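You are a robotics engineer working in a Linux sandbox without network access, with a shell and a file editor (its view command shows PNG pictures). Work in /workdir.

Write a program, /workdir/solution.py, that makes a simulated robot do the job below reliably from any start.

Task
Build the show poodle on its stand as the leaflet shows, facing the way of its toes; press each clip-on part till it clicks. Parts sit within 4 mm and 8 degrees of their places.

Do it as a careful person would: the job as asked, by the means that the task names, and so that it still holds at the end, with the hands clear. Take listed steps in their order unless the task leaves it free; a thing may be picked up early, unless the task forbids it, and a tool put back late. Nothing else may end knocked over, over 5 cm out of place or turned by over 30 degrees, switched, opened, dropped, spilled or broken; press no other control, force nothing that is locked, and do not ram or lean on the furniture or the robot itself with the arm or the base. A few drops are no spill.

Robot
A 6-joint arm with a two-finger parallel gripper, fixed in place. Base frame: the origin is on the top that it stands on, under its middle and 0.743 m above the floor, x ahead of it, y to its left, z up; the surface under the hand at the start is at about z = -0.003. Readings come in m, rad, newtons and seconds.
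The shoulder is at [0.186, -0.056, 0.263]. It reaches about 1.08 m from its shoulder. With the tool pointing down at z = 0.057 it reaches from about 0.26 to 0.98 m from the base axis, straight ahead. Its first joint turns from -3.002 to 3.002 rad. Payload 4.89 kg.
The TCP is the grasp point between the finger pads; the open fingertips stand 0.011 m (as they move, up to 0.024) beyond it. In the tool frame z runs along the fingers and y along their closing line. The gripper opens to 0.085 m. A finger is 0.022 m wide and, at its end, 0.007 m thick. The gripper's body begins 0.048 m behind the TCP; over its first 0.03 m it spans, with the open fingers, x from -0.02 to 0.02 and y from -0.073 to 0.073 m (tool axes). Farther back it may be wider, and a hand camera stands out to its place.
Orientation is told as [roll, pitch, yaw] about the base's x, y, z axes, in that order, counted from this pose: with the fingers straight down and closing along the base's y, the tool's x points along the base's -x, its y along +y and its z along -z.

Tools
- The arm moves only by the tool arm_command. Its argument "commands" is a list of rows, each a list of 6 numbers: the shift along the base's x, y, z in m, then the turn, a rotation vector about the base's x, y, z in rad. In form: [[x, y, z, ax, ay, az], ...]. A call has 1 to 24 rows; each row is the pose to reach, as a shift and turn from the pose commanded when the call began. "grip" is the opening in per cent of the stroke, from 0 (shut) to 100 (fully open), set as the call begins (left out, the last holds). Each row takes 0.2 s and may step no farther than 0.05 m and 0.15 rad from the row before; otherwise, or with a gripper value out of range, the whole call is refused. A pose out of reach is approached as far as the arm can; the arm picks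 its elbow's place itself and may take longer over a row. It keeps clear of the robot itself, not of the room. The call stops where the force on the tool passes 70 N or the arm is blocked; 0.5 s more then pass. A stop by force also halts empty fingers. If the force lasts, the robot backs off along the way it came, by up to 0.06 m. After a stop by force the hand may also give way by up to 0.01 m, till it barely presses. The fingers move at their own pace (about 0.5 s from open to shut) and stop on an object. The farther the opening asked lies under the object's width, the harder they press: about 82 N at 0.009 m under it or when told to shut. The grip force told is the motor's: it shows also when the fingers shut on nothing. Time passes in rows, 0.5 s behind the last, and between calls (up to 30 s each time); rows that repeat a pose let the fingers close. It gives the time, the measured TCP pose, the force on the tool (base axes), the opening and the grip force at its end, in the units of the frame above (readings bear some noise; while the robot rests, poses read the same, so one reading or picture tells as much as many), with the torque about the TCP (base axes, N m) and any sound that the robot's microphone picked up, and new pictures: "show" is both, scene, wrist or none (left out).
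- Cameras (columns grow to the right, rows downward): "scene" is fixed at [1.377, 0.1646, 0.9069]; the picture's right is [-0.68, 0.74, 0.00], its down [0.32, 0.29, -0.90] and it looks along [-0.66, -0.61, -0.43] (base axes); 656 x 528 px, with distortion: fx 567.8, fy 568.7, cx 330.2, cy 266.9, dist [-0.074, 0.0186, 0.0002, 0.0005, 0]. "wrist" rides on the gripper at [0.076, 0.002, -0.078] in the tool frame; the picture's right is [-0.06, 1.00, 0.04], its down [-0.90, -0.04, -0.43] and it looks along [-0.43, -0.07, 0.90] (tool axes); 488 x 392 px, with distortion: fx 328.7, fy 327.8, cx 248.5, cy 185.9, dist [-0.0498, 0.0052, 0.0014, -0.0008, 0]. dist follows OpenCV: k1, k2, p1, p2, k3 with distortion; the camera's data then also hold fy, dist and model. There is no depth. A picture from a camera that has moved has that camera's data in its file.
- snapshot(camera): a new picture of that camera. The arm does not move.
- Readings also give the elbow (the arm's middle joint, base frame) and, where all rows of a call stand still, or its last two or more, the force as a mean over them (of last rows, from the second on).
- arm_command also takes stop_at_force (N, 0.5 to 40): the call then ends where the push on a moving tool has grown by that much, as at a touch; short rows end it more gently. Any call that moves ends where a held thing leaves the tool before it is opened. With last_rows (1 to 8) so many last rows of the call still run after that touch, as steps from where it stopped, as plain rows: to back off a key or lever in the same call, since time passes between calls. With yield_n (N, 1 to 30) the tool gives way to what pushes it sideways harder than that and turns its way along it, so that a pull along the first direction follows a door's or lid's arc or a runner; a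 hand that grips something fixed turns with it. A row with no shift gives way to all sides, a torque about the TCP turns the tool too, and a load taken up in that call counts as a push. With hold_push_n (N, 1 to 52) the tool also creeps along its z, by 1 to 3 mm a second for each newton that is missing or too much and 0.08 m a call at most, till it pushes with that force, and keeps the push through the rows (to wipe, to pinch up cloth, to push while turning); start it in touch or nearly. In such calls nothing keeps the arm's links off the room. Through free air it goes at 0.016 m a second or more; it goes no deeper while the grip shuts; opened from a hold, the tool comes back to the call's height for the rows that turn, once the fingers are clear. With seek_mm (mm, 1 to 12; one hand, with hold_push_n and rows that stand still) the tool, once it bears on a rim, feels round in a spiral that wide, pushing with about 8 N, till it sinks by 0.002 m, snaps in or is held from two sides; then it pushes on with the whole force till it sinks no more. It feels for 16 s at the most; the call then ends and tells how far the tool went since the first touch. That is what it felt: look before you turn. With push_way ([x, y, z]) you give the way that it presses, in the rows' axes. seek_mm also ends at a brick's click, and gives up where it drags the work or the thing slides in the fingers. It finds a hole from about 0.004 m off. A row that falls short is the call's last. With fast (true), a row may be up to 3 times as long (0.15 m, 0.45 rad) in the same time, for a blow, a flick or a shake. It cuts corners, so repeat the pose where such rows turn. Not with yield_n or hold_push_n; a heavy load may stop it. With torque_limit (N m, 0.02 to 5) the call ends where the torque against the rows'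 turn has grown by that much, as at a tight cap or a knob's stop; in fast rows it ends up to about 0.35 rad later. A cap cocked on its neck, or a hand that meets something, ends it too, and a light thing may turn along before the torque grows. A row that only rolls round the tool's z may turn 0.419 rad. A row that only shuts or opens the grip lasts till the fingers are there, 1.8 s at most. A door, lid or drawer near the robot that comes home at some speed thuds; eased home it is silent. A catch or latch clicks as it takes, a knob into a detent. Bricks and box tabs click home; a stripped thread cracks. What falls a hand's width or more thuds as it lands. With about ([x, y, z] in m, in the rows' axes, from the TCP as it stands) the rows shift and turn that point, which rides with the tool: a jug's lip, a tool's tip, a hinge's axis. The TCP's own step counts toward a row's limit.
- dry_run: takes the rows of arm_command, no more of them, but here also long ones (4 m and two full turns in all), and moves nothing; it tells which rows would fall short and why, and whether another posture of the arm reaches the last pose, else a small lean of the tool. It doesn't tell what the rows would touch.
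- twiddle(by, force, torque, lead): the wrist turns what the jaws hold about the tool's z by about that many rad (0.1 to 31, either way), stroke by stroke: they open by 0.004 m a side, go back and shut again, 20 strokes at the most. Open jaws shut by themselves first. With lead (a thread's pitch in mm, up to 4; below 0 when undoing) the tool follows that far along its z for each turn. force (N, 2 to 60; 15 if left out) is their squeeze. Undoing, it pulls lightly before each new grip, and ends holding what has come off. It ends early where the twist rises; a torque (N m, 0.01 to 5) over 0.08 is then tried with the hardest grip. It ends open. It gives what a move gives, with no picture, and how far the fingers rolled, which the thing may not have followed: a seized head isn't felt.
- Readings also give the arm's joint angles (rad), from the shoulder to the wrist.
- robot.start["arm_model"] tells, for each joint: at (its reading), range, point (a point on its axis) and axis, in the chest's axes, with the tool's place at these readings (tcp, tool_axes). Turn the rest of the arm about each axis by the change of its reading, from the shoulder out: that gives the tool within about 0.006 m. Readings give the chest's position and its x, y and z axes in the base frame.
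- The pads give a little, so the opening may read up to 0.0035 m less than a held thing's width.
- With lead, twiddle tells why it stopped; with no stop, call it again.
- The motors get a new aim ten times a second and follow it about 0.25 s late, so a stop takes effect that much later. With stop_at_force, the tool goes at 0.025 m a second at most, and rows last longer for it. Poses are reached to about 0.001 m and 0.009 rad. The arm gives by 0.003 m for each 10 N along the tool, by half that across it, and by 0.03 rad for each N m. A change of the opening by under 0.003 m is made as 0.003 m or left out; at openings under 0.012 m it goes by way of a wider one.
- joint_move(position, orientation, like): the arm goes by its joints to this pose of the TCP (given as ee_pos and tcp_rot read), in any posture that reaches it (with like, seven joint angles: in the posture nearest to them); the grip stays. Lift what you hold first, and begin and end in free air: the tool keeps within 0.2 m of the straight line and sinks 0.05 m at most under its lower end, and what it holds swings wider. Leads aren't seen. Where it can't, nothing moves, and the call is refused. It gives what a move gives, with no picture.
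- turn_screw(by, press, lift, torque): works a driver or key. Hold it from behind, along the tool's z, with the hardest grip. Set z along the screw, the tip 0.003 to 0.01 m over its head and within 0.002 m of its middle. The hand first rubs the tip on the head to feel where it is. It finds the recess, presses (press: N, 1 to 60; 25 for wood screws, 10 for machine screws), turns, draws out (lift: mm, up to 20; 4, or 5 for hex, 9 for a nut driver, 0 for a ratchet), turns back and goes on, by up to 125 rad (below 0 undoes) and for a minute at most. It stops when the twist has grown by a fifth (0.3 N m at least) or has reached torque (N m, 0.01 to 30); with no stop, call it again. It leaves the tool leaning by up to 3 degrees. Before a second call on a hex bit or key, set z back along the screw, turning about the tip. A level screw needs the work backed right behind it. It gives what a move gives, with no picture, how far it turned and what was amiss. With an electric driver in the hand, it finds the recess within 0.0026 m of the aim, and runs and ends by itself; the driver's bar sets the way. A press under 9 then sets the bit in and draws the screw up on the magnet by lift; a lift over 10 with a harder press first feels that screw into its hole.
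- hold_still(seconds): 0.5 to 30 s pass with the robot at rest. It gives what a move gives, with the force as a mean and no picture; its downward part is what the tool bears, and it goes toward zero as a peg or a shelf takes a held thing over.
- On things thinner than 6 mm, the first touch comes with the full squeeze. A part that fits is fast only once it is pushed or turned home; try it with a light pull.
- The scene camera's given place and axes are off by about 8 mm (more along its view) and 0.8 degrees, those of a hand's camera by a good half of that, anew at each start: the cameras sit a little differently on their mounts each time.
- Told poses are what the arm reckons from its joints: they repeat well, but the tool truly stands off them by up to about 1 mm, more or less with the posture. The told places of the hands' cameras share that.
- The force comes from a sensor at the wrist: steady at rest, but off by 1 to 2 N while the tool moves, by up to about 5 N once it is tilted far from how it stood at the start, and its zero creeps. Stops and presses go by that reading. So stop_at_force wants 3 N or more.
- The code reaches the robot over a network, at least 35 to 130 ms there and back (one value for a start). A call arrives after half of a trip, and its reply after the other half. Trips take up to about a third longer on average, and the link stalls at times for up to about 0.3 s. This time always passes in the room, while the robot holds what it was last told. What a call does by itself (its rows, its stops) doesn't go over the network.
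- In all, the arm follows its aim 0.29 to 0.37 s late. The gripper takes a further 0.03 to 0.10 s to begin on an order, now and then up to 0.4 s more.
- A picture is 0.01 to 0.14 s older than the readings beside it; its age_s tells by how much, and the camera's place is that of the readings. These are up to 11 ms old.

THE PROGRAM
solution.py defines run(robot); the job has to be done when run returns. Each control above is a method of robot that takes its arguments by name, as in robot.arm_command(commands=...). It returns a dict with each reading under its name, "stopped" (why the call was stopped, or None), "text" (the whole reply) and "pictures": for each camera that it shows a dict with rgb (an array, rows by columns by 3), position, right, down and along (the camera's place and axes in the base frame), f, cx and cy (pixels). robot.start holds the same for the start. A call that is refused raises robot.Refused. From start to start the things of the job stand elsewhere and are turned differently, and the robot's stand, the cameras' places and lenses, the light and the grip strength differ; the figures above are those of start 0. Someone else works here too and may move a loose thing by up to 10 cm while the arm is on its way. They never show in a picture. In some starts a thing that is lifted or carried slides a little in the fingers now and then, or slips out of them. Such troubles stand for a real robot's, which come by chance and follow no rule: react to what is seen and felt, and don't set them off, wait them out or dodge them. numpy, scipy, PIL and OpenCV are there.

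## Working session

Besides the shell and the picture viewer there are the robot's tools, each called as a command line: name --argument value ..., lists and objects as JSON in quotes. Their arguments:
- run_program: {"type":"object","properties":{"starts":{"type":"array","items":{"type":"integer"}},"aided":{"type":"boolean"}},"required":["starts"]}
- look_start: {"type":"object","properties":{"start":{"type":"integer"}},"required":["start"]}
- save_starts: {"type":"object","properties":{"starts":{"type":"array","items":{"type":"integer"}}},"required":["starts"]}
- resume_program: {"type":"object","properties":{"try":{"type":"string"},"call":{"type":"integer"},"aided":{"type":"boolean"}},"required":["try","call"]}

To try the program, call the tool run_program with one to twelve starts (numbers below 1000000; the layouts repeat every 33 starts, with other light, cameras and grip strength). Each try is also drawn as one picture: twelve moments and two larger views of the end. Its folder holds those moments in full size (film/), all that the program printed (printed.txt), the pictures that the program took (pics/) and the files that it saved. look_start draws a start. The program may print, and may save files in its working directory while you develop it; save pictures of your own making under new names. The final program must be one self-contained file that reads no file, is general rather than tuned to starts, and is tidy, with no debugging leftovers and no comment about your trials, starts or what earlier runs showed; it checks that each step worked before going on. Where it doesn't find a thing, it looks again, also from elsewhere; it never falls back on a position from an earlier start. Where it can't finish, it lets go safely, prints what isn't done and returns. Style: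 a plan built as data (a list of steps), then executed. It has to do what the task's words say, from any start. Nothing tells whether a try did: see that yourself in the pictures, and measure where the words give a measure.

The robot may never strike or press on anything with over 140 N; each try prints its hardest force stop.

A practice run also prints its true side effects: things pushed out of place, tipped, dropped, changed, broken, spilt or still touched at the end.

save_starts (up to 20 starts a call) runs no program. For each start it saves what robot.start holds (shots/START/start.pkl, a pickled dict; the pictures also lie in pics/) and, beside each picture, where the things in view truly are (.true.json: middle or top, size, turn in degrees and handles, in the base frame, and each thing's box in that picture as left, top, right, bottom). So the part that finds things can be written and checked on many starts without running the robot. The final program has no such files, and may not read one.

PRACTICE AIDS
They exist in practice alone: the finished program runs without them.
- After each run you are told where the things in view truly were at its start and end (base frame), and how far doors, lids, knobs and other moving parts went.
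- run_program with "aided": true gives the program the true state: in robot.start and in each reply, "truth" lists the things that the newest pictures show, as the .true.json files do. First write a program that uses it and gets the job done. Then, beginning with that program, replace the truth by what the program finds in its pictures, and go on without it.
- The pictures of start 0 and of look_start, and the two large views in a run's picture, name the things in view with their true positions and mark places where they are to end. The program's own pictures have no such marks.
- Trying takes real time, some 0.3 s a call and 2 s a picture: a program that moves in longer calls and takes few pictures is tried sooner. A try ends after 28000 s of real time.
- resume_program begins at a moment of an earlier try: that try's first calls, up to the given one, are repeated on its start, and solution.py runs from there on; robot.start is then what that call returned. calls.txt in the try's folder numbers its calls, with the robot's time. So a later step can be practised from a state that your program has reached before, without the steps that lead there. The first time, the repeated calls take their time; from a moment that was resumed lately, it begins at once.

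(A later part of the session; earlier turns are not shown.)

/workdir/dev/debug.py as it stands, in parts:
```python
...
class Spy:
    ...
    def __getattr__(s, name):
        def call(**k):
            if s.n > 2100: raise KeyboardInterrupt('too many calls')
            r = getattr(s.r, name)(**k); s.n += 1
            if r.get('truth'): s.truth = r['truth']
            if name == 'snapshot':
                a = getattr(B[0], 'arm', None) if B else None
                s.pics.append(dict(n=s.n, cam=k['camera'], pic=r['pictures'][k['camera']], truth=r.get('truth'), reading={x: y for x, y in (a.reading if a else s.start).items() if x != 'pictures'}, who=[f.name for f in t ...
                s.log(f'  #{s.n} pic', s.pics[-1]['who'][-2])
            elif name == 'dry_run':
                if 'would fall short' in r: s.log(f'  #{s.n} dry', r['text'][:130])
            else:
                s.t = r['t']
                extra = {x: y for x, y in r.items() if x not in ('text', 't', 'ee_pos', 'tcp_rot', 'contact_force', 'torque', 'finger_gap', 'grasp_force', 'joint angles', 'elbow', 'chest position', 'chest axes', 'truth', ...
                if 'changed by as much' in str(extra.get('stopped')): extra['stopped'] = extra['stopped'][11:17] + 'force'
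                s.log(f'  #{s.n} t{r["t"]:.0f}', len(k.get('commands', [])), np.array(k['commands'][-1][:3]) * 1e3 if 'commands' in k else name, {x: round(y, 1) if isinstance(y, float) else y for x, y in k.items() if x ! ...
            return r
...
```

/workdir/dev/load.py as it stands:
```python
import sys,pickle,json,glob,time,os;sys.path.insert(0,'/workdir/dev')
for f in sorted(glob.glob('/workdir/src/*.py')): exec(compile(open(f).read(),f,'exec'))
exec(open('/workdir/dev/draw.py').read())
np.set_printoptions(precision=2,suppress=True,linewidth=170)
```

```bash
cd /workdir && awk '/^STEP 16/{f=1} f' runs/035_start995/trace.txt | cut -c1-200 | head -120; cat dev/hooks.py
```

```text
STEP 16 tail call 862 t 1394 cpu 193
  #864 t1400 17 [ -89.8  240.8 -259.1]  -> [408.  -67.   72.3] F [0.9, 0.4, 0.9] gap 85.1/0 {'stops so far': '1, the hardest at 70 N'}
  #865 pic look
  #867 t1404 19 [-29.4  -4.    4. ]  -> [378.1 -70.8  75.9] F [0.3, 0.1, -0.5] gap 85.1/0 {'stops so far': '1, the hardest at 70 N'}
  #868 pic look
 measure tail [384.5 -77.3   7.7] moved [-0.1 -0.4 -0.1] tilt 92  like 0.96 views 2
  #870 t1408 3 [0. 0. 0.] {'grip': 35.2} -> [378.1 -70.9  75.9] F [0.3, 0.4, -0.5] gap 29.9/0 {'stops so far': '1, the hardest at 70 N'}
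  #871 t1411 9 [  8.9  -6.1 -24.2]  -> [386.7 -76.8  52. ] F [0.9, 0.7, 0.1] gap 29.9/0 {'stops so far': '1, the hardest at 70 N'}
  #872 pic pick
 grasp w13.8 o29.9 m-7.1 tilt0 slant92 2
  #873 t1413 8 [  0.3  -0.2 -25.3] {'stop_at_force': 6} -> [386.9 -77.1  26.9] F [0.7, 0.6, 0.2] gap 29.9/0 {'stops so far': '1, the hardest at 70 N'}
  #874 t1415 3 [0. 0. 0.] {'grip': 3.3} -> [387.8 -77.3  27. ] F [0.8, 0.3, 0.0] gap 13.1/50 {'stops so far': '1, the hardest at 70 N'}
  gap 13.1/50 True
  #875 t1416 4 [ 0.  0. 16.]  -> [387.7 -77.4  42.8] F [0.8, 0.7, -0.5] gap 13.1/51 {'stops so far': '1, the hardest at 70 N'}
  #876 t1418 3 [ 0. -0. 20.]  -> [387.6 -77.5  62.3] F [0.6, 0.2, -0.7] gap 13.1/50 {'stops so far': '1, the hardest at 70 N'}
  #877 pic check_load
 load d [-0.3  0.3  0.4] base d [-0.3  0.2  0.1] rot [-0.  -0.5  0.3] slant 92.6 agree 0.93 
 fit
 set_down
  #879 t1421 5 [ 68.8 -13.2 -10.5]  -> [456.3 -90.7  52. ] F [0.7, 0.7, 0.2] gap 13.1/50 {'stops so far': '1, the hardest at 70 N'}
  #880 pic set_down
 load d [-0.1 -0.1 -0. ] base d [-0.1 -0.1  0.2] rot [ 0.   0.5 -0.1] slant 92.0 agree 0.93 
  #881 t1424 7 [ -0.2   0.1 -21.1] {'stop_at_force': 5} -> [456.4 -90.8  31.2] F [0.6, 0.8, -0.1] gap 13.1/51 {'stops so far': '1, the hardest at 70 N'}
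  #882 t1426 7 [-0.3  0.2 -5.8] {'stop_at_force': 3} -> [455.4 -90.2  27.3] F [0.7, 0.4, 0.5] gap 13.1/51 {'stopped': 'row 7:force', 'stops so far': '1, the hardest at 70 N'}
 let_go
  #883 t1427 3 [0. 0. 0.] {'grip': 28.1} -> [455.4 -90.2  27.3] F [1.0, 0.3, 0.1] gap 23.9/0 {'stops so far': '1, the hardest at 70 N'}
  #884 t1429 6 [ 0.9  0.1 48. ]  -> [456.4 -90.1  75.1] F [0.8, 0.9, -0.6] gap 23.9/0 {'stops so far': '1, the hardest at 70 N'}
  #886 t1431 4 [-12.6   0.1   1.1]  -> [443.9 -89.9  76.1] F [1.0, 0.6, -0.5] gap 23.9/0 {'stops so far': '1, the hardest at 70 N'}
  #887 t1433 3 [0. 0. 0.] {'grip': 100.0} -> [443.9 -89.9  76.1] F [0.9, 0.6, -0.6] gap 85.1/0 {'stops so far': '1, the hardest at 70 N'}
  #888 pic look
  #890 t1438 18 [ 17.9 -23.1  -4.1]  -> [ 461.7 -112.8   72. ] F [1.3, 0.3, 0.3] gap 85.1/0 {'stops so far': '1, the hardest at 70 N'}
  #891 pic look
 measure tail [452.2 -96.    7.3] moved [ 0.1 -6.1 -0.4] tilt 92  like 1.00 views 2
  #893 t1441 3 [0. 0. 0.] {'grip': 35.2} -> [ 461.7 -112.8   72. ] F [1.0, 0.2, 0.2] gap 29.7/0 {'stops so far': '1, the hardest at 70 N'}
  #894 t1446 18 [ -6.9  16.8 -20.9]  -> [454.5 -96.   51.5] F [0.4, 0.4, 0.1] gap 29.7/0 {'stops so far': '1, the hardest at 70 N'}
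  #895 pic pick
 grasp w13.8 o29.9 m-7.3 tilt0 slant92 2
  #896 t1448 8 [  0.1  -0.1 -24.8] {'stop_at_force': 6} -> [454.5 -96.1  26.2] F [0.6, 0.8, 0.2] gap 29.7/0 {'stops so far': '1, the hardest at 70 N'}
  #897 t1450 3 [0. 0. 0.] {'grip': 3.3} -> [454.5 -96.1  26.2] F [0.7, 0.6, 0.5] gap 13.1/47 {'stops so far': '1, the hardest at 70 N'}
  gap 13.1/47 True
  #898 t1451 4 [ 0.  0. 16.]  -> [454.4 -96.1  42.2] F [0.9, 0.6, -1.1] gap 13.1/47 {'stops so far': '1, the hardest at 70 N'}
  #899 t1453 3 [ 0.  0. 20.]  -> [454.6 -96.1  62.4] F [0.8, 0.4, -0.4] gap 13.1/47 {'stops so far': '1, the hardest at 70 N'}
  #900 pic check_load
 load d [ 0.3 -0.2 -0.3] base d [ 0.3 -0.2 -0.3] rot [-0.  -0.1 -0.1] slant 91.6 agree 1.00 
 fit
 set_down
  #902 t1456 3 [  1.2   6.  -11.6]  -> [455.4 -90.3  50.9] F [0.7, 0.3, -0.4] gap 13.1/47 {'stops so far': '1, the hardest at 70 N'}
  #903 pic set_down
 load d [-0.5  0.3  0.4] base d [-0.5  0.3  0.3] rot [-0.  -0.1  0.2] slant 91.7 agree 0.98 
  #904 t1458 7 [ -0.1  -0.1 -20.7] {'stop_at_force': 5} -> [455.9 -90.3  29.9] F [0.9, 0.7, -0.2] gap 13.1/47 {'stops so far': '1, the hardest at 70 N'}
  #905 t1460 7 [-0.6 -0.1 -5.2] {'stop_at_force': 3} -> [455.8 -90.3  26.7] F [0.8, 0.3, -0.1] gap 13.1/47 {'stopped': 'row 7:force', 'stops so far': '1, the hardest at 70 N'}
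 let_go
  #906 t1462 3 [0. 0. 0.] {'grip': 28.0} -> [455.9 -90.4  26.6] F [0.6, 0.5, 0.0] gap 23.9/0 {'stops so far': '1, the hardest at 70 N'}
  #907 t1464 6 [ 0.9  0.  48. ]  -> [456.3 -90.6  74.4] F [0.8, 0.5, -0.5] gap 23.9/0 {'stops so far': '1, the hardest at 70 N'}
  #909 t1466 4 [-11.5   0.3   1.8]  -> [445.7 -89.8  76.7] F [0.8, 0.5, -0.6] gap 23.9/0 {'stops so far': '1, the hardest at 70 N'}
  #910 t1468 3 [0. 0. 0.] {'grip': 100.0} -> [445.7 -89.8  76.6] F [0.9, 0.5, -0.7] gap 85.1/0 {'stops so far': '1, the hardest at 70 N'}
  #911 pic look
  #913 t1473 18 [ 17.1 -23.4  -4.6]  -> [ 462.4 -113.6   72. ] F [1.1, 0.3, 0.4] gap 85.1/0 {'stops so far': '1, the hardest at 70 N'}
  #914 pic look
 measure tail [453.1 -91.6   7.7] moved [-0.  -1.4 -0.1] tilt 92  like 1.00 views 2
  #916 t1476 3 [0. 0. 0.] {'grip': 35.2} -> [ 462.4 -113.6   72. ] F [1.1, 0.2, 0.4] gap 29.7/0 {'stops so far': '1, the hardest at 70 N'}
  #917 t1480 18 [ -6.7  22.1 -20.4]  -> [455.6 -91.4  51.4] F [0.8, 0.3, 0.1] gap 29.7/0 {'stops so far': '1, the hardest at 70 N'}
  #918 pic pick
 grasp w13.8 o29.9 m-7.3 tilt0 slant92 2
  #919 t1483 8 [  0.   -0.3 -24.6] {'stop_at_force': 6} -> [455.6 -91.5  26.7] F [0.7, 0.6, 0.1] gap 29.7/0 {'stops so far': '1, the hardest at 70 N'}
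  #920 t1485 3 [0. 0. 0.] {'grip': 3.3} -> [455.6 -91.4  26.8] F [0.6, 0.7, 0.2] gap 13.1/46 {'stops so far': '1, the hardest at 70 N'}
  gap 13.1/46 True
  #921 t1486 4 [ 0.  0. 16.]  -> [456.4 -91.7  43. ] F [0.9, 0.7, -0.6] gap 13.1/46 {'stops so far': '1, the hardest at 70 N'}
  #922 t1488 3 [ 0. -0. 20.]  -> [455.5 -91.1  62.4] F [1.1, 0.3, -0.7] gap 13.1/46 {'stops so far': '1, the hardest at 70 N'}
  #923 pic check_load
 load d [ 0.2 -0.4 -1.2] base d [ 0.3 -0.3 -2. ] rot [-0.  -2.  -0.2] slant 93.5 agree 0.73 
 fit
 set_down
  #925 t1491 3 [ 1.   1.2 -8.5]  -> [456.4 -90.5  54.2] F [0.7, 0.5, 0.2] gap 13.1/46 {'stops so far': '1, the hardest at 70 N'}
  #926 pic set_down
 load d [-0.1  0.   2. ] base d [-0.1  0.1  2.4] rot [ 0.   1.  -0.1] slant 92.5 agree 1.00 
  #927 t1494 6 [ -0.3   0.6 -19.2] {'stop_at_force': 5} -> [456.6 -90.1  34.9] F [0.5, 0.9, 0.3] gap 13.1/46 {'stops so far': '1, the hardest at 70 N'}
  #928 t1496 7 [-0.5  0.2 -5.4] {'stop_at_force': 3} -> [455.7 -89.4  29.4] F [0.8, 0.5, -0.2] gap 13.1/46 {'stops so far': '1, the hardest at 70 N'}
 let_go
  #929 t1497 3 [0. 0. 0.] {'grip': 28.0} -> [455.8 -89.5  29.4] F [1.0, 0.2, -0.4] gap 23.9/0 {'stops so far': '1, the hardest at 70 N'}
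  #930 t1499 6 [ 1.2 -0.1 48. ]  -> [457.1 -89.9  78.1] F [0.7, 0.8, -0.4] gap 23.9/0 {'stops so far': '1, the hardest at 70 N'}
  #932 t1501 4 [ 4.2  0.1 -0. ]  -> [461.3 -89.8  77.5] F [0.8, 0.3, -0.5] gap 23.9/0 {'stops so far': '1, the hardest at 70 N'}
  #933 t1503 3 [0. 0. 0.] {'grip': 100.0} -> [461.3 -89.8  77.5] F [0.7, 0.4, -0.6] gap 84.9/0 {'stops so far': '1, the hardest at 70 N'}
  #934 pic look
  #936 t1509 21 [13.5 -0.1 -0.8]  -> [475.1 -89.9  76.4] F [1.1, 0.3, 0.1] gap 84.9/0 {'stops so far': '1, the hardest at 70 N'}
  #937 t1511 6 [ 2.6  0.3 -2.8]  -> [477.4 -89.9  74. ] F [1.2, 0.2, 0.1] gap 84.9/0 {'stops so far': '1, the hardest at 70 N'}
  #938 pic look
 measure tail [452.1 -95.7   7.5] moved [-0.4 -6.  -2.2] tilt 93  like 0.97 views 2
  #940 t1514 3 [0. 0. 0.] {'grip': 35.2} -> [477.5 -89.9  74. ] F [1.0, -0.1, 0.4] gap 29.9/0 {'stops so far': '1, the hardest at 70 N'}
  #941 t1516 7 [-22.9  -5.7 -22.3]  -> [454.6 -95.7  51.9] F [0.7, 0.5, -0.1] gap 29.9/0 {'stops so far': '1, the hardest at 70 N'}
  #942 pic pick
 grasp w13.9 o30.0 m-7.1 tilt0 slant93 2
  #943 t1519 8 [  0.1   0.2 -25.2] {'stop_at_force': 6} -> [454.9 -94.7  26.6] F [0.9, 0.5, -0.1] gap 29.9/0 {'stops so far': '1, the hardest at 70 N'}
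  #944 t1520 2 [-0.2 -0.8  0.1]  -> [453.9 -95.7  26.5] F [0.9, 0.5, -0.1] gap 29.9/0 {'stops so far': '1, the hardest at 70 N'}
  #945 t1521 2 [0.8 0.2 0.2]  -> [455.3 -95.6  26.6] F [0.5, 0.6, 0.2] gap 29.9/0 {'stops so far': '1, the hardest at 70 N'}
  #946 t1523 3 [0. 0. 0.] {'grip': 3.4} -> [455.2 -95.7  26.6] F [1.0, 0.3, 0.0] gap 13.1/52 {'stops so far': '1, the hardest at 70 N'}
  gap 13.1/52 True
  #947 t1524 4 [ 0.  0. 16.]  -> [455.3 -95.4  42.6] F [0.8, 0.8, -0.7] gap 13.1/52 {'stops so far': '1, the hardest at 70 N'}
  #948 t1526 3 [ 0. -0. 20.]  -> [455.2 -95.6  62.9] F [0.7, 0.7, -0.4] gap 13.1/53 {'stops so far': '1, the hardest at 70 N'}
  #949 pic check_load
 load d [ 0.1  0.1 -0.2] base d [ 0.   0.  -0.7] rot [-0.   1.3 -0.3] slant 94.0 agree 0.85 
 fit
 set_down
  #951 t1529 3 [  1.7   5.5 -11.9]  -> [456.8 -89.7  50.9] F [0.7, 0.6, 0.0] gap 13.1/52 {'stops so far': '1, the hardest at 70 N'}
  #952 pic set_down
 load d [ 0.  -0.  -0.2] base d [ 0.  -0.1 -0.2] rot [-0.   0.1 -0.2] slant 94.2 agree 0.86 
  #953 t1531 7 [  0.1  -0.5 -21.1] {'stop_at_force': 5} -> [457.  -91.1  30.2] F [0.9, 0.5, 0.3] gap 13.1/52 {'stops so far': '1, the hardest at 70 N'}
  #954 t1533 7 [-0.1  0.9 -5.9] {'stop_at_force': 3} -> [457.3 -90.2  27.6] F [0.8, 0.2, 0.8] gap 13.1/52 {'stopped': 'row 6:force', 'stops so far': '1, the hardest at 70 N'}
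 let_go
  #955 t1535 3 [0. 0. 0.] {'grip': 28.2} -> [457.3 -90.2  27.6] F [0.8, 0.5, 0.4] gap 23.9/0 {'stops so far': '1, the hardest at 70 N'}
  #956 t1537 6 [ 2.6 -0.2 47.9]  -> [458.9 -90.3  75.8] F [0.2, 0.3, 0.0] gap 23.9/0 {'stops so far': '1, the hardest at 70 N'}
  #958 t1538 3 [2.7 0.2 1.7]  -> [461.9 -90.5  77. ] F [0.8, 0.5, -0.5] gap 23.9/0 {'stops so far': '1, the hardest at 70 N'}
  #959 t1540 3 [0. 0. 0.] {'grip': 100.0} -> [461.9 -90.5  76.9] F [0.7, 0.6, -0.5] gap 84.9/0 {'stops so far': '1, the hardest at 70 N'}
  #960 pic look
  #962 t1545 17 [-18.3  23.4  -3.6]  -> [443.5 -66.7  73.5] F [0.6, 0.5, -0.3] gap 84.9/0 {'stops so far': '1, the hardest at 70 N'}
  #963 pic look
 measure tail [452.6 -93.7   7.6] moved [-0.6 -3.5 -1.5] tilt 92  like 0.95 views 2
  #965 t1548 3 [0. 0. 0.] {'grip': 35.3} -> [443.6 -66.7  73.5] F [0.6, 1.0, -0.2] gap 29.9/0 {'stops so far': '1, the hardest at 70 N'}
  #966 t1552 13 [ 11.6 -26.8 -22. ]  -> [455.6 -93.4  51.8] F [0.6, 0.3, -0.3] gap 29.9/0 {'stops so far': '1, the hardest at 70 N'}
  #967 pic pick
def _survey(self, c, r, w):
    a = self.arm; st = self.room.built[0]
    L('SURVEY scale %.4f bench %.1f' % (self.room.scale, self.room.bench * 1e3), 'corr', a.camera.correction.p * 1e3, np.degrees(rotvec_of(a.camera.correction.R)).round(2).tolist(), len(self.room.loose), 'parts', len(self.room.pegs), 'pegs')
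    for t in self.room.things: L('   s', t.kind.name, t.centre * 1e3, 'tilt %.0f' % tilt(t), terr(t)); note('survey', t)
wrap(Lookout, 'survey', None, _survey)
def _measure(self, c, r, t):
    L(' measure', t.kind.name, t.centre * 1e3, 'moved', (t.centre - c) * 1e3, 'tilt %.0f' % tilt(t), terr(t), 'like %.2f views %d' % (likeness(t, r, self.room.things), len(r)) if r else 'GONE'); note('measure', t)
wrap(Lookout, 'measure', lambda self, t: t.centre, _measure)
def _load(self, c, r, v, *a, **k):
    t = self.arm.load
    L(' load d', (t.centre - c.centre) * 1e3, 'base d', (t.pose.p - c.pose.p) * 1e3, 'rot', np.degrees(rotvec_of(t.pose.R @ c.pose.R.T)), 'slant %.1f' % np.degrees(angle_between(t.axis, -EZ)), 'agree %.2f' % agreement(self.arm.held, [v]), terr(self.arm.held)); note('load', self.arm.held)
wrap(Lookout, 'measure_load', lambda self, v, *a, **k: self.arm.load.at(self.arm.load.pose), _load)
def _model(self, c, r, v, o=()):
    t = self.room.built[0]
    L(' model d', (t.pose.p - c.p) * 1e3, 'yaw %.2f' % np.degrees(rotvec_of(t.pose.R @ c.R.T))[2], 'agree %.2f' % agreement(Group(self.room.built), v, o), r, terr(t), *(("headyaw %.1f" % np.degrees(bearing(self.room.head[0].pose.R[:, 0])), [u["yaw"] for u in self.arm.robot.truth if "head" in u["name"]]) if self.room.head else ())); note('model', t)
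wrap(Lookout, 'measure_model', lambda self, *a: self.room.built[0].pose, _model)
def _seated(self, c, r, t, step):
    P = [self.room.seat(step)]
    L(' seated', t.kind.name, 'd', (t.pose.p - P[0].p) * 1e3, 'rot', np.degrees(rotvec_of(t.pose.R @ P[0].R.T)), terr(t), '' if r else 'NOT SEEN'); note('seated', t)
wrap(Lookout, 'measure_seated', None, _seated)
wrap(Builder, 'close_on', lambda self, t, g, goal: L(' grasp w%.1f o%.1f m%.1f tilt%.0f slant%.0f' % (g.width * 1e3, g.opening * 1e3, g.merit, np.degrees(angle_between(g.tool.R[:, 2], -EZ)), np.degrees(angle_between(g.tool.R[:, 2], -t.axis))), g.stages), lambda self, c, r, *a: L('  gap %.1f/%.0f' % (self.arm.gap * 1e3, self.arm.reading['grasp_force']), r))
_g = grasps
def grasps(t, arm, *a):
    t0 = time.process_time(); r = _g(t, arm, *a)
    if len(r) < 10: L(' GRASPS', len(r))
    return r
for _n in ('set_down', 'fit', 'let_go', 'recover', 'thread', 'press_on', 'straighten_head', 'shove'): wrap(Builder, _n, lambda self, *a, _n=_n, **k: L(' ' + _n))
wrap(Lookout, 'search', lambda self, *a: L(' SEARCH', a[0].name, a[1][0] * 1e3, len(a[1])))
wrap(Builder, 'overshadowed', None, lambda self, c, r, s: L(' OVERSHADOWED', r.kind.name) if r else None)
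wrap(Builder, 'tool_for', None, lambda self, c, r, s: L(' home', r.p * 1e3))
_ti = Trouble.__init__
def _tr(self, *a): Exception.__init__(self, *a); L(' TROUBLE', *a)
Trouble.__init__ = _tr
```

```bash
cd /workdir && grep -n -m1 -B14 -A10 "stops so far" runs/035_start995/trace.txt | cut -c1-260; sed -i "s/not x.startswith(('joints allow', /not x.startswith(('stops so far', 'joints allow', /" dev/debug.py
```

```text
874-  #718 t1168 2 [-0.1  0.   1. ]  -> [ 472.1 -335.3  267.5] F [0.3, 0.2, 0.9] gap 46.7/50 
875-  #719 t1170 5 [ 0.   0.  -9.1] {'stop_at_force': 12} -> [ 472.4 -335.4  266.9] F [0.1, 0.6, 2.3] gap 46.7/49 {'stopped': 'row 5:force'}
876-  #720 t1171 2 [-0.1  0.1  1. ]  -> [ 472.3 -335.5  267.2] F [0.2, 0.1, 0.7] gap 46.7/49 
877-  #721 pic check_load
878- load d [ 0.1  0.1 -0.6] base d [ 0.1  0.1 -0.7] rot [ 0.   0.1 -0.1] slant 1.3 agree 0.83 
879-  #722 t1172 2 [-0.1 -0.  -2.7]  -> [ 472.4 -335.6  266.9] F [0.3, 1.1, 6.1] gap 46.7/50 
880-  #723 t1174 2 [-0.1  0.1 -2.7]  -> [ 472.6 -335.5  266.5] F [-0.5, 1.7, 10.3] gap 46.7/50 
881-  #724 t1175 2 [-0.2  0.2 -2.7]  -> [ 472.2 -335.4  265.9] F [0.5, 0.7, 15.2] gap 46.7/50 
882-  #725 t1176 2 [-0.1  0.1 -2.7]  -> [ 472.2 -335.2  261.1] F [0.0, 1.4, 11.7] gap 46.7/50 
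883-  #726 t1177 2 [-0.1  0.2 -2.7]  -> [ 472.2 -335.2  260.9] F [0.3, 1.6, 18.3] gap 46.7/50 
884-  #727 t1178 2 [-0.1  0.2 -2.7]  -> [ 472.2 -335.2  260.6] F [-0.1, 2.5, 22.6] gap 46.7/50 
885-  #728 t1180 2 [-0.1  0.3 -2.7]  -> [ 472.4 -335.2  260. ] F [-0.7, 3.6, 26.8] gap 46.7/50 
886-  #729 t1181 2 [-0.2  0.5 -2.7]  -> [ 472.5 -335.   259.6] F [-1.1, 1.1, 31.8] gap 46.7/51 
887-  #730 t1182 2 [-0.3  0.1 -2.7]  -> [ 472.3 -335.3  259.1] F [-0.4, 3.5, 37.7] gap 46.7/51 
888:  #731 t1183 2 [-0.2  0.5 -2.7]  -> [ 472.1 -335.   255. ] F [0.1, 0.2, 1.0] gap 46.7/50 {'stopped': 'stopped in row 2: the force on the tool passed its limit at 70 N (the readings are from after the stop); the commanded pose is now the measured one', 'hea
889- let_go
890-  #732 t1185 3 [0. 0. 0.] {'grip': 67.5} -> [ 472.1 -335.   255. ] F [0.5, -0.1, 0.0] gap 58.0/0 {'stops so far': '1, the hardest at 70 N'}
891-  #733 t1187 6 [ 0.5 -0.5 48. ]  -> [ 472.5 -335.3  302.5] F [0.4, 0.4, -0.5] gap 58.0/0 {'stops so far': '1, the hardest at 70 N'}
892-  #735 t1189 5 [-5.5 -6.5 37.7]  -> [ 466.9 -342.5  340.8] F [0.7, 0.8, -0.8] gap 58.0/0 {'stops so far': '1, the hardest at 70 N'}
893-  #736 t1191 3 [0. 0. 0.] {'grip': 100.0} -> [ 467.  -342.4  340.8] F [0.8, 0.5, -0.7] gap 84.9/0 {'stops so far': '1, the hardest at 70 N'}
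894-  #737 pic look
895-  #739 t1195 16 [ -2.6  70.9 -23.7]  -> [ 464.8 -271.4  317.1] F [0.4, 0.4, -0.2] gap 84.9/0 {'stops so far': '1, the hardest at 70 N'}
896-  #740 pic look
897- model d [-0.4  0.8 -0. ] yaw 0.28 agree 0.77 True 
898- seated head d [-0.2 -0.6 -0.8] rot [ 0.4 -0.1  0.1]  
```

```bash
cd /workdir && cat src/15_parts.py | head -110; cat src/44_room.py; cat src/42_hand.py
```

```text
class Kind:
    """A sort of part: upright, its axis is z and its underside lies at z = 0.

    grip: height (mm) at which it is taken; aside: how far (mm) off the pads' middle; leans: angles
    (degrees) of its axis in its ways of resting; clips: whether it clicks; reversible: whether it is
    alike at both ends. Where it is not round, jaws: closing directions (degrees); tumbles: its ways
    of lying after a fall, as lean and bearing (degrees) of its upper side, to be mirrored in y.
    """

    def __init__(self, name, pieces, grip=0, leans=(0,), aside=0, clips=False, reversible=False, jaws=None, tumbles=()):
        self.name, self.pieces, self.grip, self.aside = name, pieces, grip * MM, aside * MM
        self.leans, self.clips, self.reversible, self.jaws, self.tumbles = leans, clips, reversible, jaws, tumbles
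        self.colour = pieces[0].colour
        self.soft = self.colour == "yellow"
        self.bead = self.soft and not reversible  # its outline hardly tells where its bore is
        self.rights_itself = bool(tumbles) or 180 in leans  # when it is let go leaning
        self.points = np.vstack([piece.points for piece in pieces])
        self.centre = (self.points.min(0) + self.points.max(0)) / 2
        self.radius = length(self.points - self.centre).max()

    @cached_property
    def cloud(self):
        """Points all over the surface, a few mm apart."""
        points, spacing = [], max(2.5 * MM, self.radius / 30)
        for piece in self.pieces:
            if piece.facing is None:
                for a, b, c in piece.points[ConvexHull(piece.points).simplices]:
                    shares = np.linspace(0, 1, int(max(length(b - a), length(c - a), length(c - b)) * 1.5 / spacing) + 2)
                    u, v = (grid.reshape(-1, 1) for grid in np.meshgrid(shares, shares))
                    points.append(a + u * (b - a) + u * v * (c - b))
        points = np.vstack(points)
        return points[np.unique((points / spacing).round(), axis=0, return_index=True)[1]]


def stand_pieces():
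    pieces = [joined([lathe([(3.2, 15), (15, 15)], "plate", (x, y, 0)) for x in (-89.6, 89.6) for y in (-39.7, 39.7)])]
    for x, y in FEET:
        pieces += [lathe([(15, 12), (19.6, 13.8), (30, 9.8), (32.5, 9)], "pink", (x, y, 0)), pin(3, 32.5, 82, at=(x, y, 0))]
        pieces += [ball(5.35, 5.35, 19.3, "pink", at=(x + ahead, y + aside, 0), rings=7)
                   for ahead, aside in ((15.6, 0), (12.8, 7), (12.8, -7))]
    return pieces


def body_pieces():
    sections = [(-83.5, 7, 6, 38), (-80, 15.3, 12.7, 37.5), (-72, 23.5, 19.8, 36.3), (-58, 27.3, 22, 36),
                (-40, 25.8, 20.4, 37.1), (-20, 22.7, 17.6, 38.2), (0, 24.3, 19.9, 36.3), (20, 27.3, 22.5, 34.4),
                (40, 28.6, 23.7, 34.2), (58, 28.3, 23.7, 35), (72, 24.4, 21.2, 35.8), (80, 18, 15, 36.6),
                (85.1, 9.7, 7.5, 37)]
    angles = np.arange(32) * np.pi / 16
    rings = [np.c_[np.full(32, x), wide * np.cos(angles), z + high * np.sin(angles)] for x, wide, high, z in sections]
    return ([Piece(np.vstack(rings[a:b + 1]), "pink") for a, b in ((6, 12), (5, 6), (4, 5), (0, 4))]
            + [lathe([(0, 10.8), (30, 10.8)], "pink", (x, y, 0)) for x, y in FEET]
            + [lathe([(45, 15), (57.5, 15)], "pink", (58, 0, 0)), pin(3.9, 57.5, 115.5, "post", (58, 0, 0)),
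               lathe([(45, 8), (57.5, 8)], "pink", (-68, 0, 0)), pin(2.6, 57.5, 70.5, "post", (-68, 0, 0))])


def head_pieces():
    return [lathe([(0, 14.4), (8.7, 21), (20, 23), (32, 20.2), (39.8, 13.2)], "pink"),
            lathe([(10, 13.4), (52.2, 8.55)], "pink", (0, 0, 15.4), EX), block((-5, 5), (-41, 41), (0, 2.6), "pink"),
            pin(2.6, 39.8, 52), pin(2.6, 2.6, 20.6, at=(0, 36, 0)), pin(2.6, 2.6, 20.6, at=(0, -36, 0)),
            ball(4, 4, 18.4, "steel", at=(53.2, 0, 0), rings=7)]


def leg_pieces(thigh):
    return [lathe(thigh, "pink"), lathe([(0, 8.6), thigh[0]], "pink"), pin(3.6, 62, 74.4, "pink"), mouth(3.4, 0, -1)]


def ring_pieces(outside, bore, height):
    return [outside, mouth(bore, height, 1), mouth(bore, 0, -1)]


FEET = ((-55, 18), (-55, -18), (55, 18), (55, -18))
STAND = Kind("stand", stand_pieces(), jaws=())
CUFF = Kind("ankle cuff", ring_pieces(ball(16.9, 18.3, 14, "yellow", 0, 28), 3.3, 28), 14, (0, 90), reversible=True)
HIND_LEG = Kind("hind leg", leg_pieces([(27.2, 8.6), (43.5, 15.25), (54.2, 16.6), (62.2, 13.9)]), 50, (0, 82), clips=True)
FORELEG = Kind("foreleg", leg_pieces([(26.4, 8.6), (58.2, 11), (62.1, 10.6)]), 50, (0, 88), clips=True)
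BODY = Kind("body", body_pieces(), 36, jaws=(90, -90), tumbles=[(103, 90)])
NECK = Kind("neck", ring_pieces(lathe([(0, 11), (42, 11)], "pink"), 4.35, 42), 25, (0, 90), reversible=True)
MANE = Kind("mane ring", ring_pieces(ball(29.15, 16.75, 11, "yellow", 0, 22), 11.5, 22), 11, reversible=True)
COLLAR = Kind("collar", ring_pieces(lathe([(0, 16.55), (11, 16.55)], "red"), 11.5, 11), 7, (0, 90), reversible=True)
HEAD = Kind("head", head_pieces(), 20, clips=True, jaws=(63, -63, 117, -117),
            tumbles=[(134, 120), (134, 57), (103, 34), (65, 15)])
EAR = Kind("ear", [ball(12.1, 21.9, 16.4, "yellow", 0), mouth(3, 0, -1)], 18, (0, 88), aside=4, clips=True)
TOPKNOT = Kind("topknot", [ball(21.4, 16.1, 12, "yellow", 0), mouth(3, 0, -1)], 12, (0, 180), clips=True)
TAIL = Kind("tail", [lathe([(0, 7.05), (19.7, 6.6), (36, 5.1)], "pink"), pin(2.6, 36, 47), mouth(3, 0, -1)], 21, (0, 91),
            clips=True)
POMPOM = Kind("pompom", [ball(14.6, 14.2, 10.65, "yellow", 0), mouth(3, 0, -1)], 10.65, (0, 180), clips=True)


class Thing:
    """A part of some kind, at a pose and in the kit's size."""

    def __init__(self, kind, pose, scale=1.0):
        self.kind, self.pose, self.scale = kind, pose, scale
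        self.pieces = kind.pieces

    def at(self, pose):
        return Thing(self.kind, pose, self.scale)

    def world(self, points):
        return self.pose(np.asarray(points) * self.scale)

    def local(self, points):
        return self.pose.inverse()(points) / self.scale

    @property
    def centre(self):
        return self.world(self.kind.centre)

    @property
class Room:
    """What is known of the bench and the things on it."""

    def __init__(self):
        self.bench, self.scale = 0.0, 1.0
        self.mats, self.leaflet = [], None
        self.built, self.loose, self.missing = [], [], []
        self.pegs = np.zeros((0, 3))

    @property
    def things(self):
        return self.built + self.loose

    @property
    def head(self):
        """The built head and what rides on it; it can swivel on the neck."""
        return [thing for thing in self.built if thing.kind in (HEAD, EAR, TOPKNOT)]

    def besides(self, thing):
        return [other for other in self.things if other is not thing]

    def seat(self, step):
        """Where the step's part belongs."""
        carrier = next(thing for thing in self.built if thing.kind is step.carrier)
        return Pose(carrier.world(np.array(step.seat) * MM), carrier.pose.R)

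    def lose(self, thing):
        """Notes that a loose part is not where it was thought to be."""
        self.loose.remove(thing)
        self.missing.append(thing)

    def floor(self, points):
        on_mat = np.zeros(np.shape(points)[:-1], bool)
        for mat in self.mats:
            on_mat |= mat.beyond(points) < Mat.RIM_WIDTH
        height = Mat.FELT * on_mat
        if self.built:
            plate = STAND.pieces[0].points.max(0)
            height = np.where(np.all(np.abs(self.built[0].local(points)[..., :2]) < plate[:2], -1), plate[2] * self.scale, height)
        return self.bench + height

    def obstacles(self, without=None):
        solid = [thing.cloud for thing in self.things + [self.leaflet] if thing not in (None, without)]
        solid += [self.pegs + 2 * MM * heading(angle) + share * Mat.PEG * EZ for angle in np.arange(4) * np.pi / 2 for share in (0.5, 1)]
        return Obstacles(np.vstack([mat.rim for mat in self.mats] + solid), self.floor)

    def outside(self, points, stretch=0.0):
        """How far the points lie outside the part of the bench that the mats span, with `stretch` added at its ends."""
        corners = [mat.pose(np.c_[mat.half * [(1, 1), (1, -1), (-1, 1), (-1, -1)], np.zeros(4)])
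                   + stretch * unit(mat.pose.p - other.pose.p) for mat, other in itertools.permutations(self.mats)]
        hull = ConvexHull(np.vstack(corners)[:, :2]).equations
        return (points[..., :2] @ hull[:, :2].T + hull[:, 2]).max(-1)

    def escapes(self, thing):
        """Level shifts that bring a hemmed-in thing into the open, the best first."""
        tree, found = self.obstacles(thing).tree, []
        for angle in np.arange(36) * np.pi / 18:
            shifts = np.arange(0, 0.13, 0.004)[:, None] * heading(angle)
            space, outside = tree.query(thing.centre + shifts)[0], self.outside(thing.centre + shifts)
            passable = (np.minimum.accumulate(space) > 0.7 * space[0]) & (outside < max(outside[0], -0.03) + 0.01)
            gain = np.minimum(space * passable, thing.kind.radius + 0.015) - space[0] - 0.06 * length(shifts)
            found.append((gain.max(), shifts[gain.argmax()]))
        return [shift for gain, shift in best_first(found) if gain > 2 * MM]

    def free_places(self, thing, near, base):
        """For a thing that rests at the origin: its poses at each clear spot within easy reach, the best spot first."""
        chart = Chart(np.mean([mat.pose.p for mat in self.mats], 0), 0.62, 5 * MM)
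        points, solid = chart.points(self.floor(chart.points(0.0))), self.obstacles().points
        space, elbowroom = (cKDTree(solid[solid[:, 2] > self.bench + low, :2]).query(chart.xy, distance_upper_bound=0.14)[0]
                            for low in (0, 0.07))
        outside, reach = self.outside(points, 0.12 if thing.kind.jaws else 0), length(chart.xy - base[:2])
        space = np.where((outside < 0.04) & (reach > 0.2), np.minimum(space, 0.05), 0)
        turned = [thing.at(Pose(R=turn(yaw * EZ)) @ thing.pose) for yaw in np.arange(16) * np.pi / 8]
        spares = np.array([cv2.erode(space, chart.shadow(one)) for one in turned])
        score = ((spares.mean(0) + spares.max(0)) / 2 + 1.5 * (points[..., 2] - self.bench) - 0.04 * length(points - near)
                 - 0.3 * np.maximum(np.abs(reach - 0.58) - 0.17, 0) - 0.2 * np.maximum(0.14 - elbowroom, 0))
        score[(outside > -0.025) | (spares.max(0) < 0.008)] = -1
        return [[one.pose.shifted(points[cell]) for one, spare in zip(turned, spares) if spare[cell] >= 0.008]
                for cell in chart.peaks(score, 0.03, -0.5, 8)]


class Obstacles:
    """Measures how far the arm and what it carries stay from a cloud of points and the floor."""

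    MARGINS = MM * np.array([1, 1.5, 3, 4, 5, 8, 8, 8])
    CORNERS = np.array(list(itertools.product((0, 1), repeat=3)))

    def __init__(self, points, floor):
        self.points, self.floor = np.vstack([(0, 0, -9), points[points[:, 2].argsort()]]), floor
        self.tree, self.heights, self.squares = cKDTree(self.points), self.points[:, 2].copy(), length(self.points) ** 2

    @classmethod
    def to_points(cls, tool, gap, points):
        local = tool.R.T @ points.T - (tool.p @ tool.R)[:, None]
        local[1] = np.abs(local[1])
        return min(np.maximum(low - local, local - high).max(0).min(initial=1) - margin
                   for (low, high), margin in zip(hand_boxes(gap)[..., None], cls.MARGINS))

    @classmethod
    def above(cls, tool, gap, floor):
        """The hand's spare height over a floor, for the pads and for the rest."""
        corners = hand_boxes(gap)[:, cls.CORNERS, np.arange(3)]
        corners = tool(np.concatenate([corners, corners * [1, -1, 1]], 1))
        heights = (corners[..., 2] - floor(corners)).min(1)
        return heights[0] - 0.3 * MM, (heights - cls.MARGINS)[1:].min()

    def to_hand(self, tool, gap):
        middle = tool((0.02, 0, -0.06))
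        near = self.squares - self.points @ (2 * middle) < 0.14 ** 2 - middle @ middle
        return self.to_points(tool, gap, self.points.compress(near, 0))

    def to_links(self, links):
        spare = []
        for link in links:
            lowest = min(link[0][2], link[1][2]) - link[2]
            spare += [to_link(self.points[np.searchsorted(self.heights, lowest - 0.03):], link), lowest - 0.025]
        return min(spare) - 6 * MM

    def to_load(self, thing):
        points = thing.world(thing.kind.cloud[::3])
        return min(self.tree.query(points, distance_upper_bound=0.04)[0].min(), (points[:, 2] - self.floor(points)).min())


STROKE = 0.085


def tip_reach(gap):
    """How far the fingertips stand beyond the TCP at this opening."""
    return np.sqrt(0.0567 ** 2 - (gap / 2 - 0.0055) ** 2) - 0.032


def hand_boxes(gap):
    """The hand as boxes (low and high corner, tool frame), to be mirrored in y; the pad comes first."""
    y, tip = gap / 2 / MM, tip_reach(gap) / MM
    return MM * np.array([
        [(-11, y, tip - 14), (11, y + 8, tip)],
        [(-11, y, tip - 38), (11, y + 14, tip - 14)],
        [(-19, y - 2, tip - 55), (19, y + 29, tip - 36)],
        [(-20, 0.6 * y, -48), (20, 70, tip - 55)],
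        [(-20, -70, -95), (20, 70, -48)],
        [(-52, -40, -145), (40, 40, -82)],
        [(30, -28, -135), (100, 28, -76)],
        [(-54, -45, -270), (54, 45, -115)]])


def to_link(points, link):
    first, last, radius = link
    way = unit(last - first)
    along = np.clip((points - first) @ way, 0, length(last - first))
    return length(points - first - along[:, None] * way).min(initial=1) - radius


def to_forearm(tool, links):
    """The spare room between the wide open hand and the arm's own forearm."""
    return to_link(tool(list(itertools.product((-0.02, 0.02), (-0.073, 0.073), (-0.095, -0.055, -0.015)))), links[1])


def pinched(points, tip):
    """Where the pads, which reach to `tip`, meet these points (tool frame) along the closing line."""
    between = points[(np.abs(points[:, 0]) < 0.011) & (np.abs(points[:, 2] - tip + 0.018) < 0.019), 1]
    return between.min(initial=0), between.max(initial=0)


def fingers(tool, gap):
    """The fingers as a thing that blocks the hand camera's sight."""
    boxes = hand_boxes(gap)[:3] / MM + [[-1], [1]]
    return Thing(Kind("fingers", [block(*(box * [1, side, 1]).T, "steel") for box in boxes for side in (1, -1)]), tool)
```

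```bash
cd /workdir && cat dev/show.py; cat /tmp/rp.py; cat dev/plan.py; grep -n "SURVEY" runs/035_start*/trace.txt | cut -c1-200
```

```text
# usage: show.py RUN out.png  spec...   spec: N (call number: whole picture with all outlines) or Nc (crop on the thing fitted after it)
exec(open('/workdir/dev/load.py').read())
KINDS={k.name:k for k in list(globals().values()) if isinstance(k,Kind)}
def undump(d): return Thing(KINDS[d[0]],Pose(d[1],d[2]),d[3])
def getrun(run,only=None):
    pics,fits=pickle.load(open(f'/workdir/runs/{run}/log.pkl','rb')); s=pickle.load(open(f'/workdir/runs/{run}/state0.pkl','rb')) if os.path.exists(f'/workdir/runs/{run}/state0.pkl') else pickle.load(open(sorted(glob.glob(f'/workdir/runs/{run}/state*.pkl'))[0],'rb'))
    cam=Camera(); cam.correction,cam.white=Pose(*s['cam'][:2]),s['cam'][2]
    V={}
    for p in pics:
        if p['cam']!='wrist' or (only is not None and p['n'] not in only): continue
        v=View(p['pic'],cam); r=p['reading']; v.tool=Pose(r['ee_pos'],Rotation.from_euler('xyz',r['tcp_rot']).as_matrix()@TOOL_DOWN); v.add_screen(fingers(v.tool,min(r['finger_gap'],STROKE))); v.truth=p['truth']; v.who=p['who']; v.n=p['n']; V[p['n']]=v
    return V,fits
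class Fake:
    Refused=Exception
    def __init__(s,start): s.start=start
    def snapshot(s,**k): return s.start
    def dry_run(s,**k): return {}
def getstate(run,k):
    s=pickle.load(open(f'/workdir/runs/{run}/state{k}.pkl','rb')); b=Builder(Fake(s['start'])); b.arm.reading=s['reading']; b.arm.mount=Pose(*s['mount'])
    r = b.room; r.bench, r.scale, r.pegs = s['bench'], s['scale'], s['pegs']
    for p, R, h in s['mats']:
        m = Mat.__new__(Mat); m.pose, m.half = Pose(p, R), h; r.mats.append(m)
    r.leaflet = Thing(Kind('leaflet', [Piece(s['leaf'][0] / MM, 'steel')]), Pose(*s['leaf'][1:]))
    r.built, r.loose = [undump(d) for d in s['built']], [undump(d) for d in s['loose']]
    b.arm.camera.correction, b.arm.camera.white = Pose(*s['cam'][:2]), s['cam'][2]
    return b
def whole(v,things,pegs=(),k=1.5):
    im=cv2.resize((255*(v.rgb.clip(0,255)/255)**.8)[...,::-1].astype(np.uint8),None,fx=k,fy=k,interpolation=cv2.INTER_CUBIC)
    f=lambda p:tuple(int(round(x*16)) for x in (p+.5)*k-.5)
    for t in things:
        if t.shows_in(v):
            for p in v.project(t.world(outline(t,v,things,4)[0])): cv2.circle(im,f(p),10,(255,60,0),-1,16,4)
    if len(pegs):
        P=v.project(pegs)
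        for p in P[v.holds(P)]: cv2.circle(im,f(p),10,(0,0,255),-1,16,4)
    cv2.putText(im,str(v.n),(3,14),0,.5,(0,255,255)); return im
if __name__=='__main__':
    V,fits=getrun(sys.argv[1],[int(a.rstrip('cr')) for a in sys.argv[3:]]); ims=[]
    for a in sys.argv[3:]:
        n=int(a.rstrip('cr')); f=next((f for f in fits if f[0]>=n and f[1]!='survey'),fits[-1]); t=undump(f[2]); o=[undump(d) for d in f[3]]
        ims.append(crop(t,V[n],o,label=f'{n} {f[1]} {t.kind.name}') if a[-1]=='c' else whole(V[n],[] if a[-1]=='r' else [t]+o))
    cols=4 if ims[0].shape[1]==320 else 2
    h=max(i.shape[0] for i in ims);w=max(i.shape[1] for i in ims);cols=min(cols,len(ims));M=np.zeros((h*-(-len(ims)//cols),w*cols,3),np.uint8)
    for j,i in enumerate(ims): M[j//cols*h:j//cols*h+i.shape[0],j%cols*w:j%cols*w+i.shape[1]]=i
    cv2.imwrite(sys.argv[2],M)
def holding(run,k,n):
    "builder in the state of step k, holding the load measured at call n"
    pics,fits=pickle.load(open(f'/workdir/runs/{run}/log.pkl','rb')); b=getstate(run,k); arm=b.arm
    f=[f for f in fits if f[1]=='load' and f[0]>=n][0]; arm.reading=[p for p in pics if p['n']==f[0]][0]['reading']
    t=undump(f[2]); arm.load=t.at(arm.pose.inverse()@t.pose); b.room.loose=[undump(d) for d in f[3]][len(b.room.built):]
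    return b
def tour(run):
    pics,fits=pickle.load(open(f'/workdir/runs/{run}/log.pkl','rb')); cam=Camera(); V=[]; T={}
    for p in pics:
        if p['who'][-2]=='from_above':
            v=View(p['pic'],cam); r=p['reading']; v.tool=Pose(r['ee_pos'],Rotation.from_euler('xyz',r['tcp_rot']).as_matrix()@TOOL_DOWN); v.add_screen(fingers(v.tool,.085)); v.n=p["n"]; V.append(v)
            for u in p['truth'] or []: T[u['name']]=u
    return V,T
__name__='x'; exec(open('/workdir/dev/show.py').read())
K=int(sys.argv[1])
for d in sorted(glob.glob('/workdir/runs/0[23][19]_start*'))[int(sys.argv[2])::2]:
    run=d.split('/')[-1]
    if run<'029' or not os.path.exists(f'{d}/state{K}.pkl'): continue
    n0=pickle.load(open(f'{d}/state{K}.pkl','rb'))['n']
    for n in [n0]+([602] if run=='031_start30' and K==8 else []):
        b=holding(run,K,n); t0=time.time(); P=list(itertools.islice(b.resting_places(),3))
        print(run,n,'%.1fs'%(time.time()-t0),[( (p.p*1e3).round().tolist(), round(np.degrees(angle_between(p.R[:,2],EZ)))) for p,o in P],flush=True)
def plan(b,centre,half=0.35,size=520,mark=None,tool=None,gap=0.04,label=''):
    im=np.full((size,size,3),245,np.uint8); k=size/2/half
    f=lambda p:(int(size/2+(p[0]-centre[0])*k),int(size/2-(p[1]-centre[1])*k))
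    for p in b.room.obstacles(mark).points[1:]:
        h=np.clip(p[2]/0.3,0,1); cv2.circle(im,f(p),1,(int(200*(1-h)),int(170*(1-h)),int(60+190*h)),-1)
    if mark:
        for p in mark.cloud: cv2.circle(im,f(p),1,(0,160,0),-1)
        cv2.circle(im,f(mark.pose.p),3,(0,0,0),-1)
    B=b.arm.linkage.base; cv2.circle(im,f(B),int(.075*k),(0,0,0),2); cv2.circle(im,f(B),int(.154*k),(150,150,150),1)
    if tool is not None:
        for a,c,r in b.arm.linkage.chain(b.arm.linkage.joints(tool,0))[1]:
            cv2.line(im,f(a),f(c),(255,0,0),2); cv2.circle(im,f(a),int(r*k),(255,120,0),1); cv2.circle(im,f(c),int(r*k),(255,120,0),1)
        for box in hand_boxes(gap):
            for s in (1,-1):
                P=tool(box[Obstacles.CORNERS,np.arange(3)]*[1,s,1]); cv2.polylines(im,[cv2.convexHull(np.array([f(p) for p in P]))],True,(160,0,160),1)
    cv2.putText(im,label,(3,14),0,.5,(0,0,0)); return im
runs/035_start1004/trace.txt:39:SURVEY scale 1.0565 bench -6.8 corr [-1.2  1.6  0. ] [-0.09, 0.12, 0.31] 18 parts 26 pegs
runs/035_start1015/trace.txt:37:SURVEY scale 1.0534 bench -3.8 corr [ 1.9  3.6 -6.8] [-0.61, -0.01, -0.2] 18 parts 19 pegs
runs/035_start1018/trace.txt:35:SURVEY scale 1.0231 bench -0.9 corr [  0.7   0.1 -13.3] [0.15, -0.06, 0.02] 16 parts 26 pegs
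runs/035_start1019/trace.txt:39:SURVEY scale 1.0034 bench -7.0 corr [-5.7  1.1 -3.9] [-0.16, 0.04, -0.34] 18 parts 19 pegs
runs/035_start1020/trace.txt:37:SURVEY scale 0.9357 bench -5.8 corr [-3.5 -1.2  0.7] [0.34, -0.64, 0.33] 18 parts 19 pegs
runs/035_start1021/trace.txt:38:SURVEY scale 0.9400 bench -6.4 corr [ 0.9 -1.  -3.8] [-0.17, -0.12, -0.31] 16 parts 35 pegs
runs/035_start990/trace.txt:38:SURVEY scale 0.9334 bench -2.5 corr [-3.1 -1.5  2.9] [-0.27, 0.14, 0.3] 18 parts 22 pegs
runs/035_start991/trace.txt:39:SURVEY scale 0.9449 bench -5.8 corr [0.7 3.  7.8] [0.19, -0.05, 0.35] 18 parts 23 pegs
runs/035_start995/trace.txt:38:SURVEY scale 1.0337 bench -7.8 corr [ 3.6  0.9 -2.6] [-0.11, -0.23, 0.12] 18 parts 27 pegs
runs/035_start998/trace.txt:38:SURVEY scale 0.9311 bench -9.2 corr [-3.5 -0.3 -2. ] [0.12, 0.25, 0.12] 18 parts 18 pegs
runs/035_start999/trace.txt:38:SURVEY scale 1.0091 bench -3.4 corr [-1.1  6.2 -3.7] [0.19, 0.52, -0.11] 17 parts 21 pegs
```

```bash
cd /workdir && awk '/^STEP 5/{f=1} f' runs/035_start1019/trace.txt | grep -v "^  #" | cut -c1-160 | head -70
```

```text
STEP 5 hind leg call 316 t 488 cpu 91
 measure hind leg [725.1 383.1   7.2] moved [0.5 0.1 0.6] tilt 82  like 0.99 views 2
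 grasp w33.2 o49.3 m-1.8 tilt0 slant81 1
  gap 32.4/65 True
 load d [-0.3  0.4  0.5] base d [-0.4  0.5 -0.2] rot [-0.  -1.1 -0.2] slant 82.6 agree 0.73 
 fit
 set_down
 load d [ 0.  -0.  -0.2] base d [-0.  -0.1 -0.4] rot [-0.  -0.3  0.1] slant 82.9 agree 0.96 
 let_go
 measure hind leg [573.6 547.5  15.9] moved [ 0.2 -0.3  1. ] tilt 82  like 0.98 views 2
 grasp w33.2 o49.3 m-2.1 tilt0 slant82 1
  gap 32.4/67 True
 load d [-0.5 -0.5  0.6] base d [-0.3 -2.3  1.7] rot [0.5 1.7 2.7] slant 80.2 agree 0.94 
 fit
 set_down
 load d [-0.4 -0.1  0.1] base d [-0.4 -0.4 -0. ] rot [ 0.1 -0.2  0.4] slant 80.5 agree 0.96 
 let_go
 measure hind leg [568.9 552.8  15.7] moved [-0.2 -0.2  1. ] tilt 81  like 1.00 views 2
 grasp w33.2 o49.3 m-2.1 tilt0 slant82 1
  gap 32.4/68 True
 load d [-0.2  0.3  0.7] base d [-0.3  0.2 -0.1] rot [ 0.  -1.2  0.1] slant 82.9 agree 0.94 
 fit
 set_down
 load d [-0.3 -0.1  0.1] base d [-0.3 -0.3  0. ] rot [ 0.  -0.1  0.2] slant 83.0 agree 0.96 
 let_go
 measure hind leg [568.5 547.6  15.6] moved [ 0.  -0.4  0.8] tilt 82  like 0.97 views 2
 grasp w33.2 o49.3 m-2.1 tilt0 slant82 1
  gap 32.4/66 True
 load d [-0.2  0.3  0.4] base d [-0.3  0.2 -0.5] rot [ 0.  -1.3  0.1] slant 82.6 agree 0.95 
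 fit
 set_down
 load d [-0.1 -0.1  0.2] base d [-0.1 -0.2  0.2] rot [ 0.  -0.   0.1] slant 82.6 agree 0.96 
 let_go
 measure hind leg [573.8 548.4  15.8] moved [-0.1  0.4  1. ] tilt 81  like 1.00 views 2
 grasp w33.2 o49.3 m-2.1 tilt0 slant82 1
  gap 32.4/66 True
 load d [-0. -0.  0.] base d [-0.1 -0.3 -0.7] rot [ 0.  -1.   0.4] slant 82.9 agree 0.95 
 fit
 set_down
 load d [-0.2  0.3  0.4] base d [-0.2  0.3  0.4] rot [-0.  -0.1  0. ] slant 83.0 agree 0.96 
 let_go
 measure hind leg [573.5 548.1  15.6] moved [0.3 0.2 0.5] tilt 82  like 0.97 views 2
 grasp w33.1 o49.3 m-2.1 tilt0 slant82 1
  gap 32.4/66 True
 load d [-0.4  0.2  0.2] base d [-0.4  0.4 -0.5] rot [-0.  -1.  -0.2] slant 82.9 agree 0.94 
 fit
 set_down
 load d [-0.1  0.1  0.5] base d [-0.1  0.1  0.4] rot [-0. -0. -0.] slant 82.9 agree 0.96 
 let_go
 measure hind leg [574.3 547.4  15.9] moved [0.  0.1 1.2] tilt 81  like 1.00 views 2
 grasp w33.2 o49.2 m-2.1 tilt0 slant82 1
  gap 32.4/79 True
 load d [-0.1 -0.1  0.5] base d [-0.2 -0.3 -0.2] rot [ 0.  -1.1  0.4] slant 82.5 agree 0.97 
 fit
 set_down
 load d [-0.2  0.   0.1] base d [-0.2  0.1  0. ] rot [-0. -0. -0.] slant 82.5 agree 0.97 
 let_go
 measure hind leg [567.7 552.6  15.8] moved [-0.4 -0.2  1. ] tilt 81  like 0.96 views 2
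 grasp w33.1 o49.2 m-2.1 tilt0 slant82 1
  gap 32.4/68 True
 load d [-0.4  0.2  0.2] base d [-0.5  0.1 -0.5] rot [ 0.  -1.   0.2] slant 82.8 agree 0.96 
 fit
 set_down
 load d [-0.1  0.1  0.3] base d [-0.1  0.   0.3] rot [ 0.  -0.1  0.1] slant 82.9 agree 0.96 
 let_go
 measure hind leg [568.5 553.4  16.1] moved [0.1 0.2 1.1] tilt 82  like 0.97 views 2
 grasp w33.2 o49.3 m-2.1 tilt0 slant82 1
  gap 32.4/65 True
 load d [-0.2 -0.1  0.7] base d [-0.2 -0.5  0.5] rot [ 0.1 -0.3  0.5] slant 82.5 agree 0.95 
 fit
```

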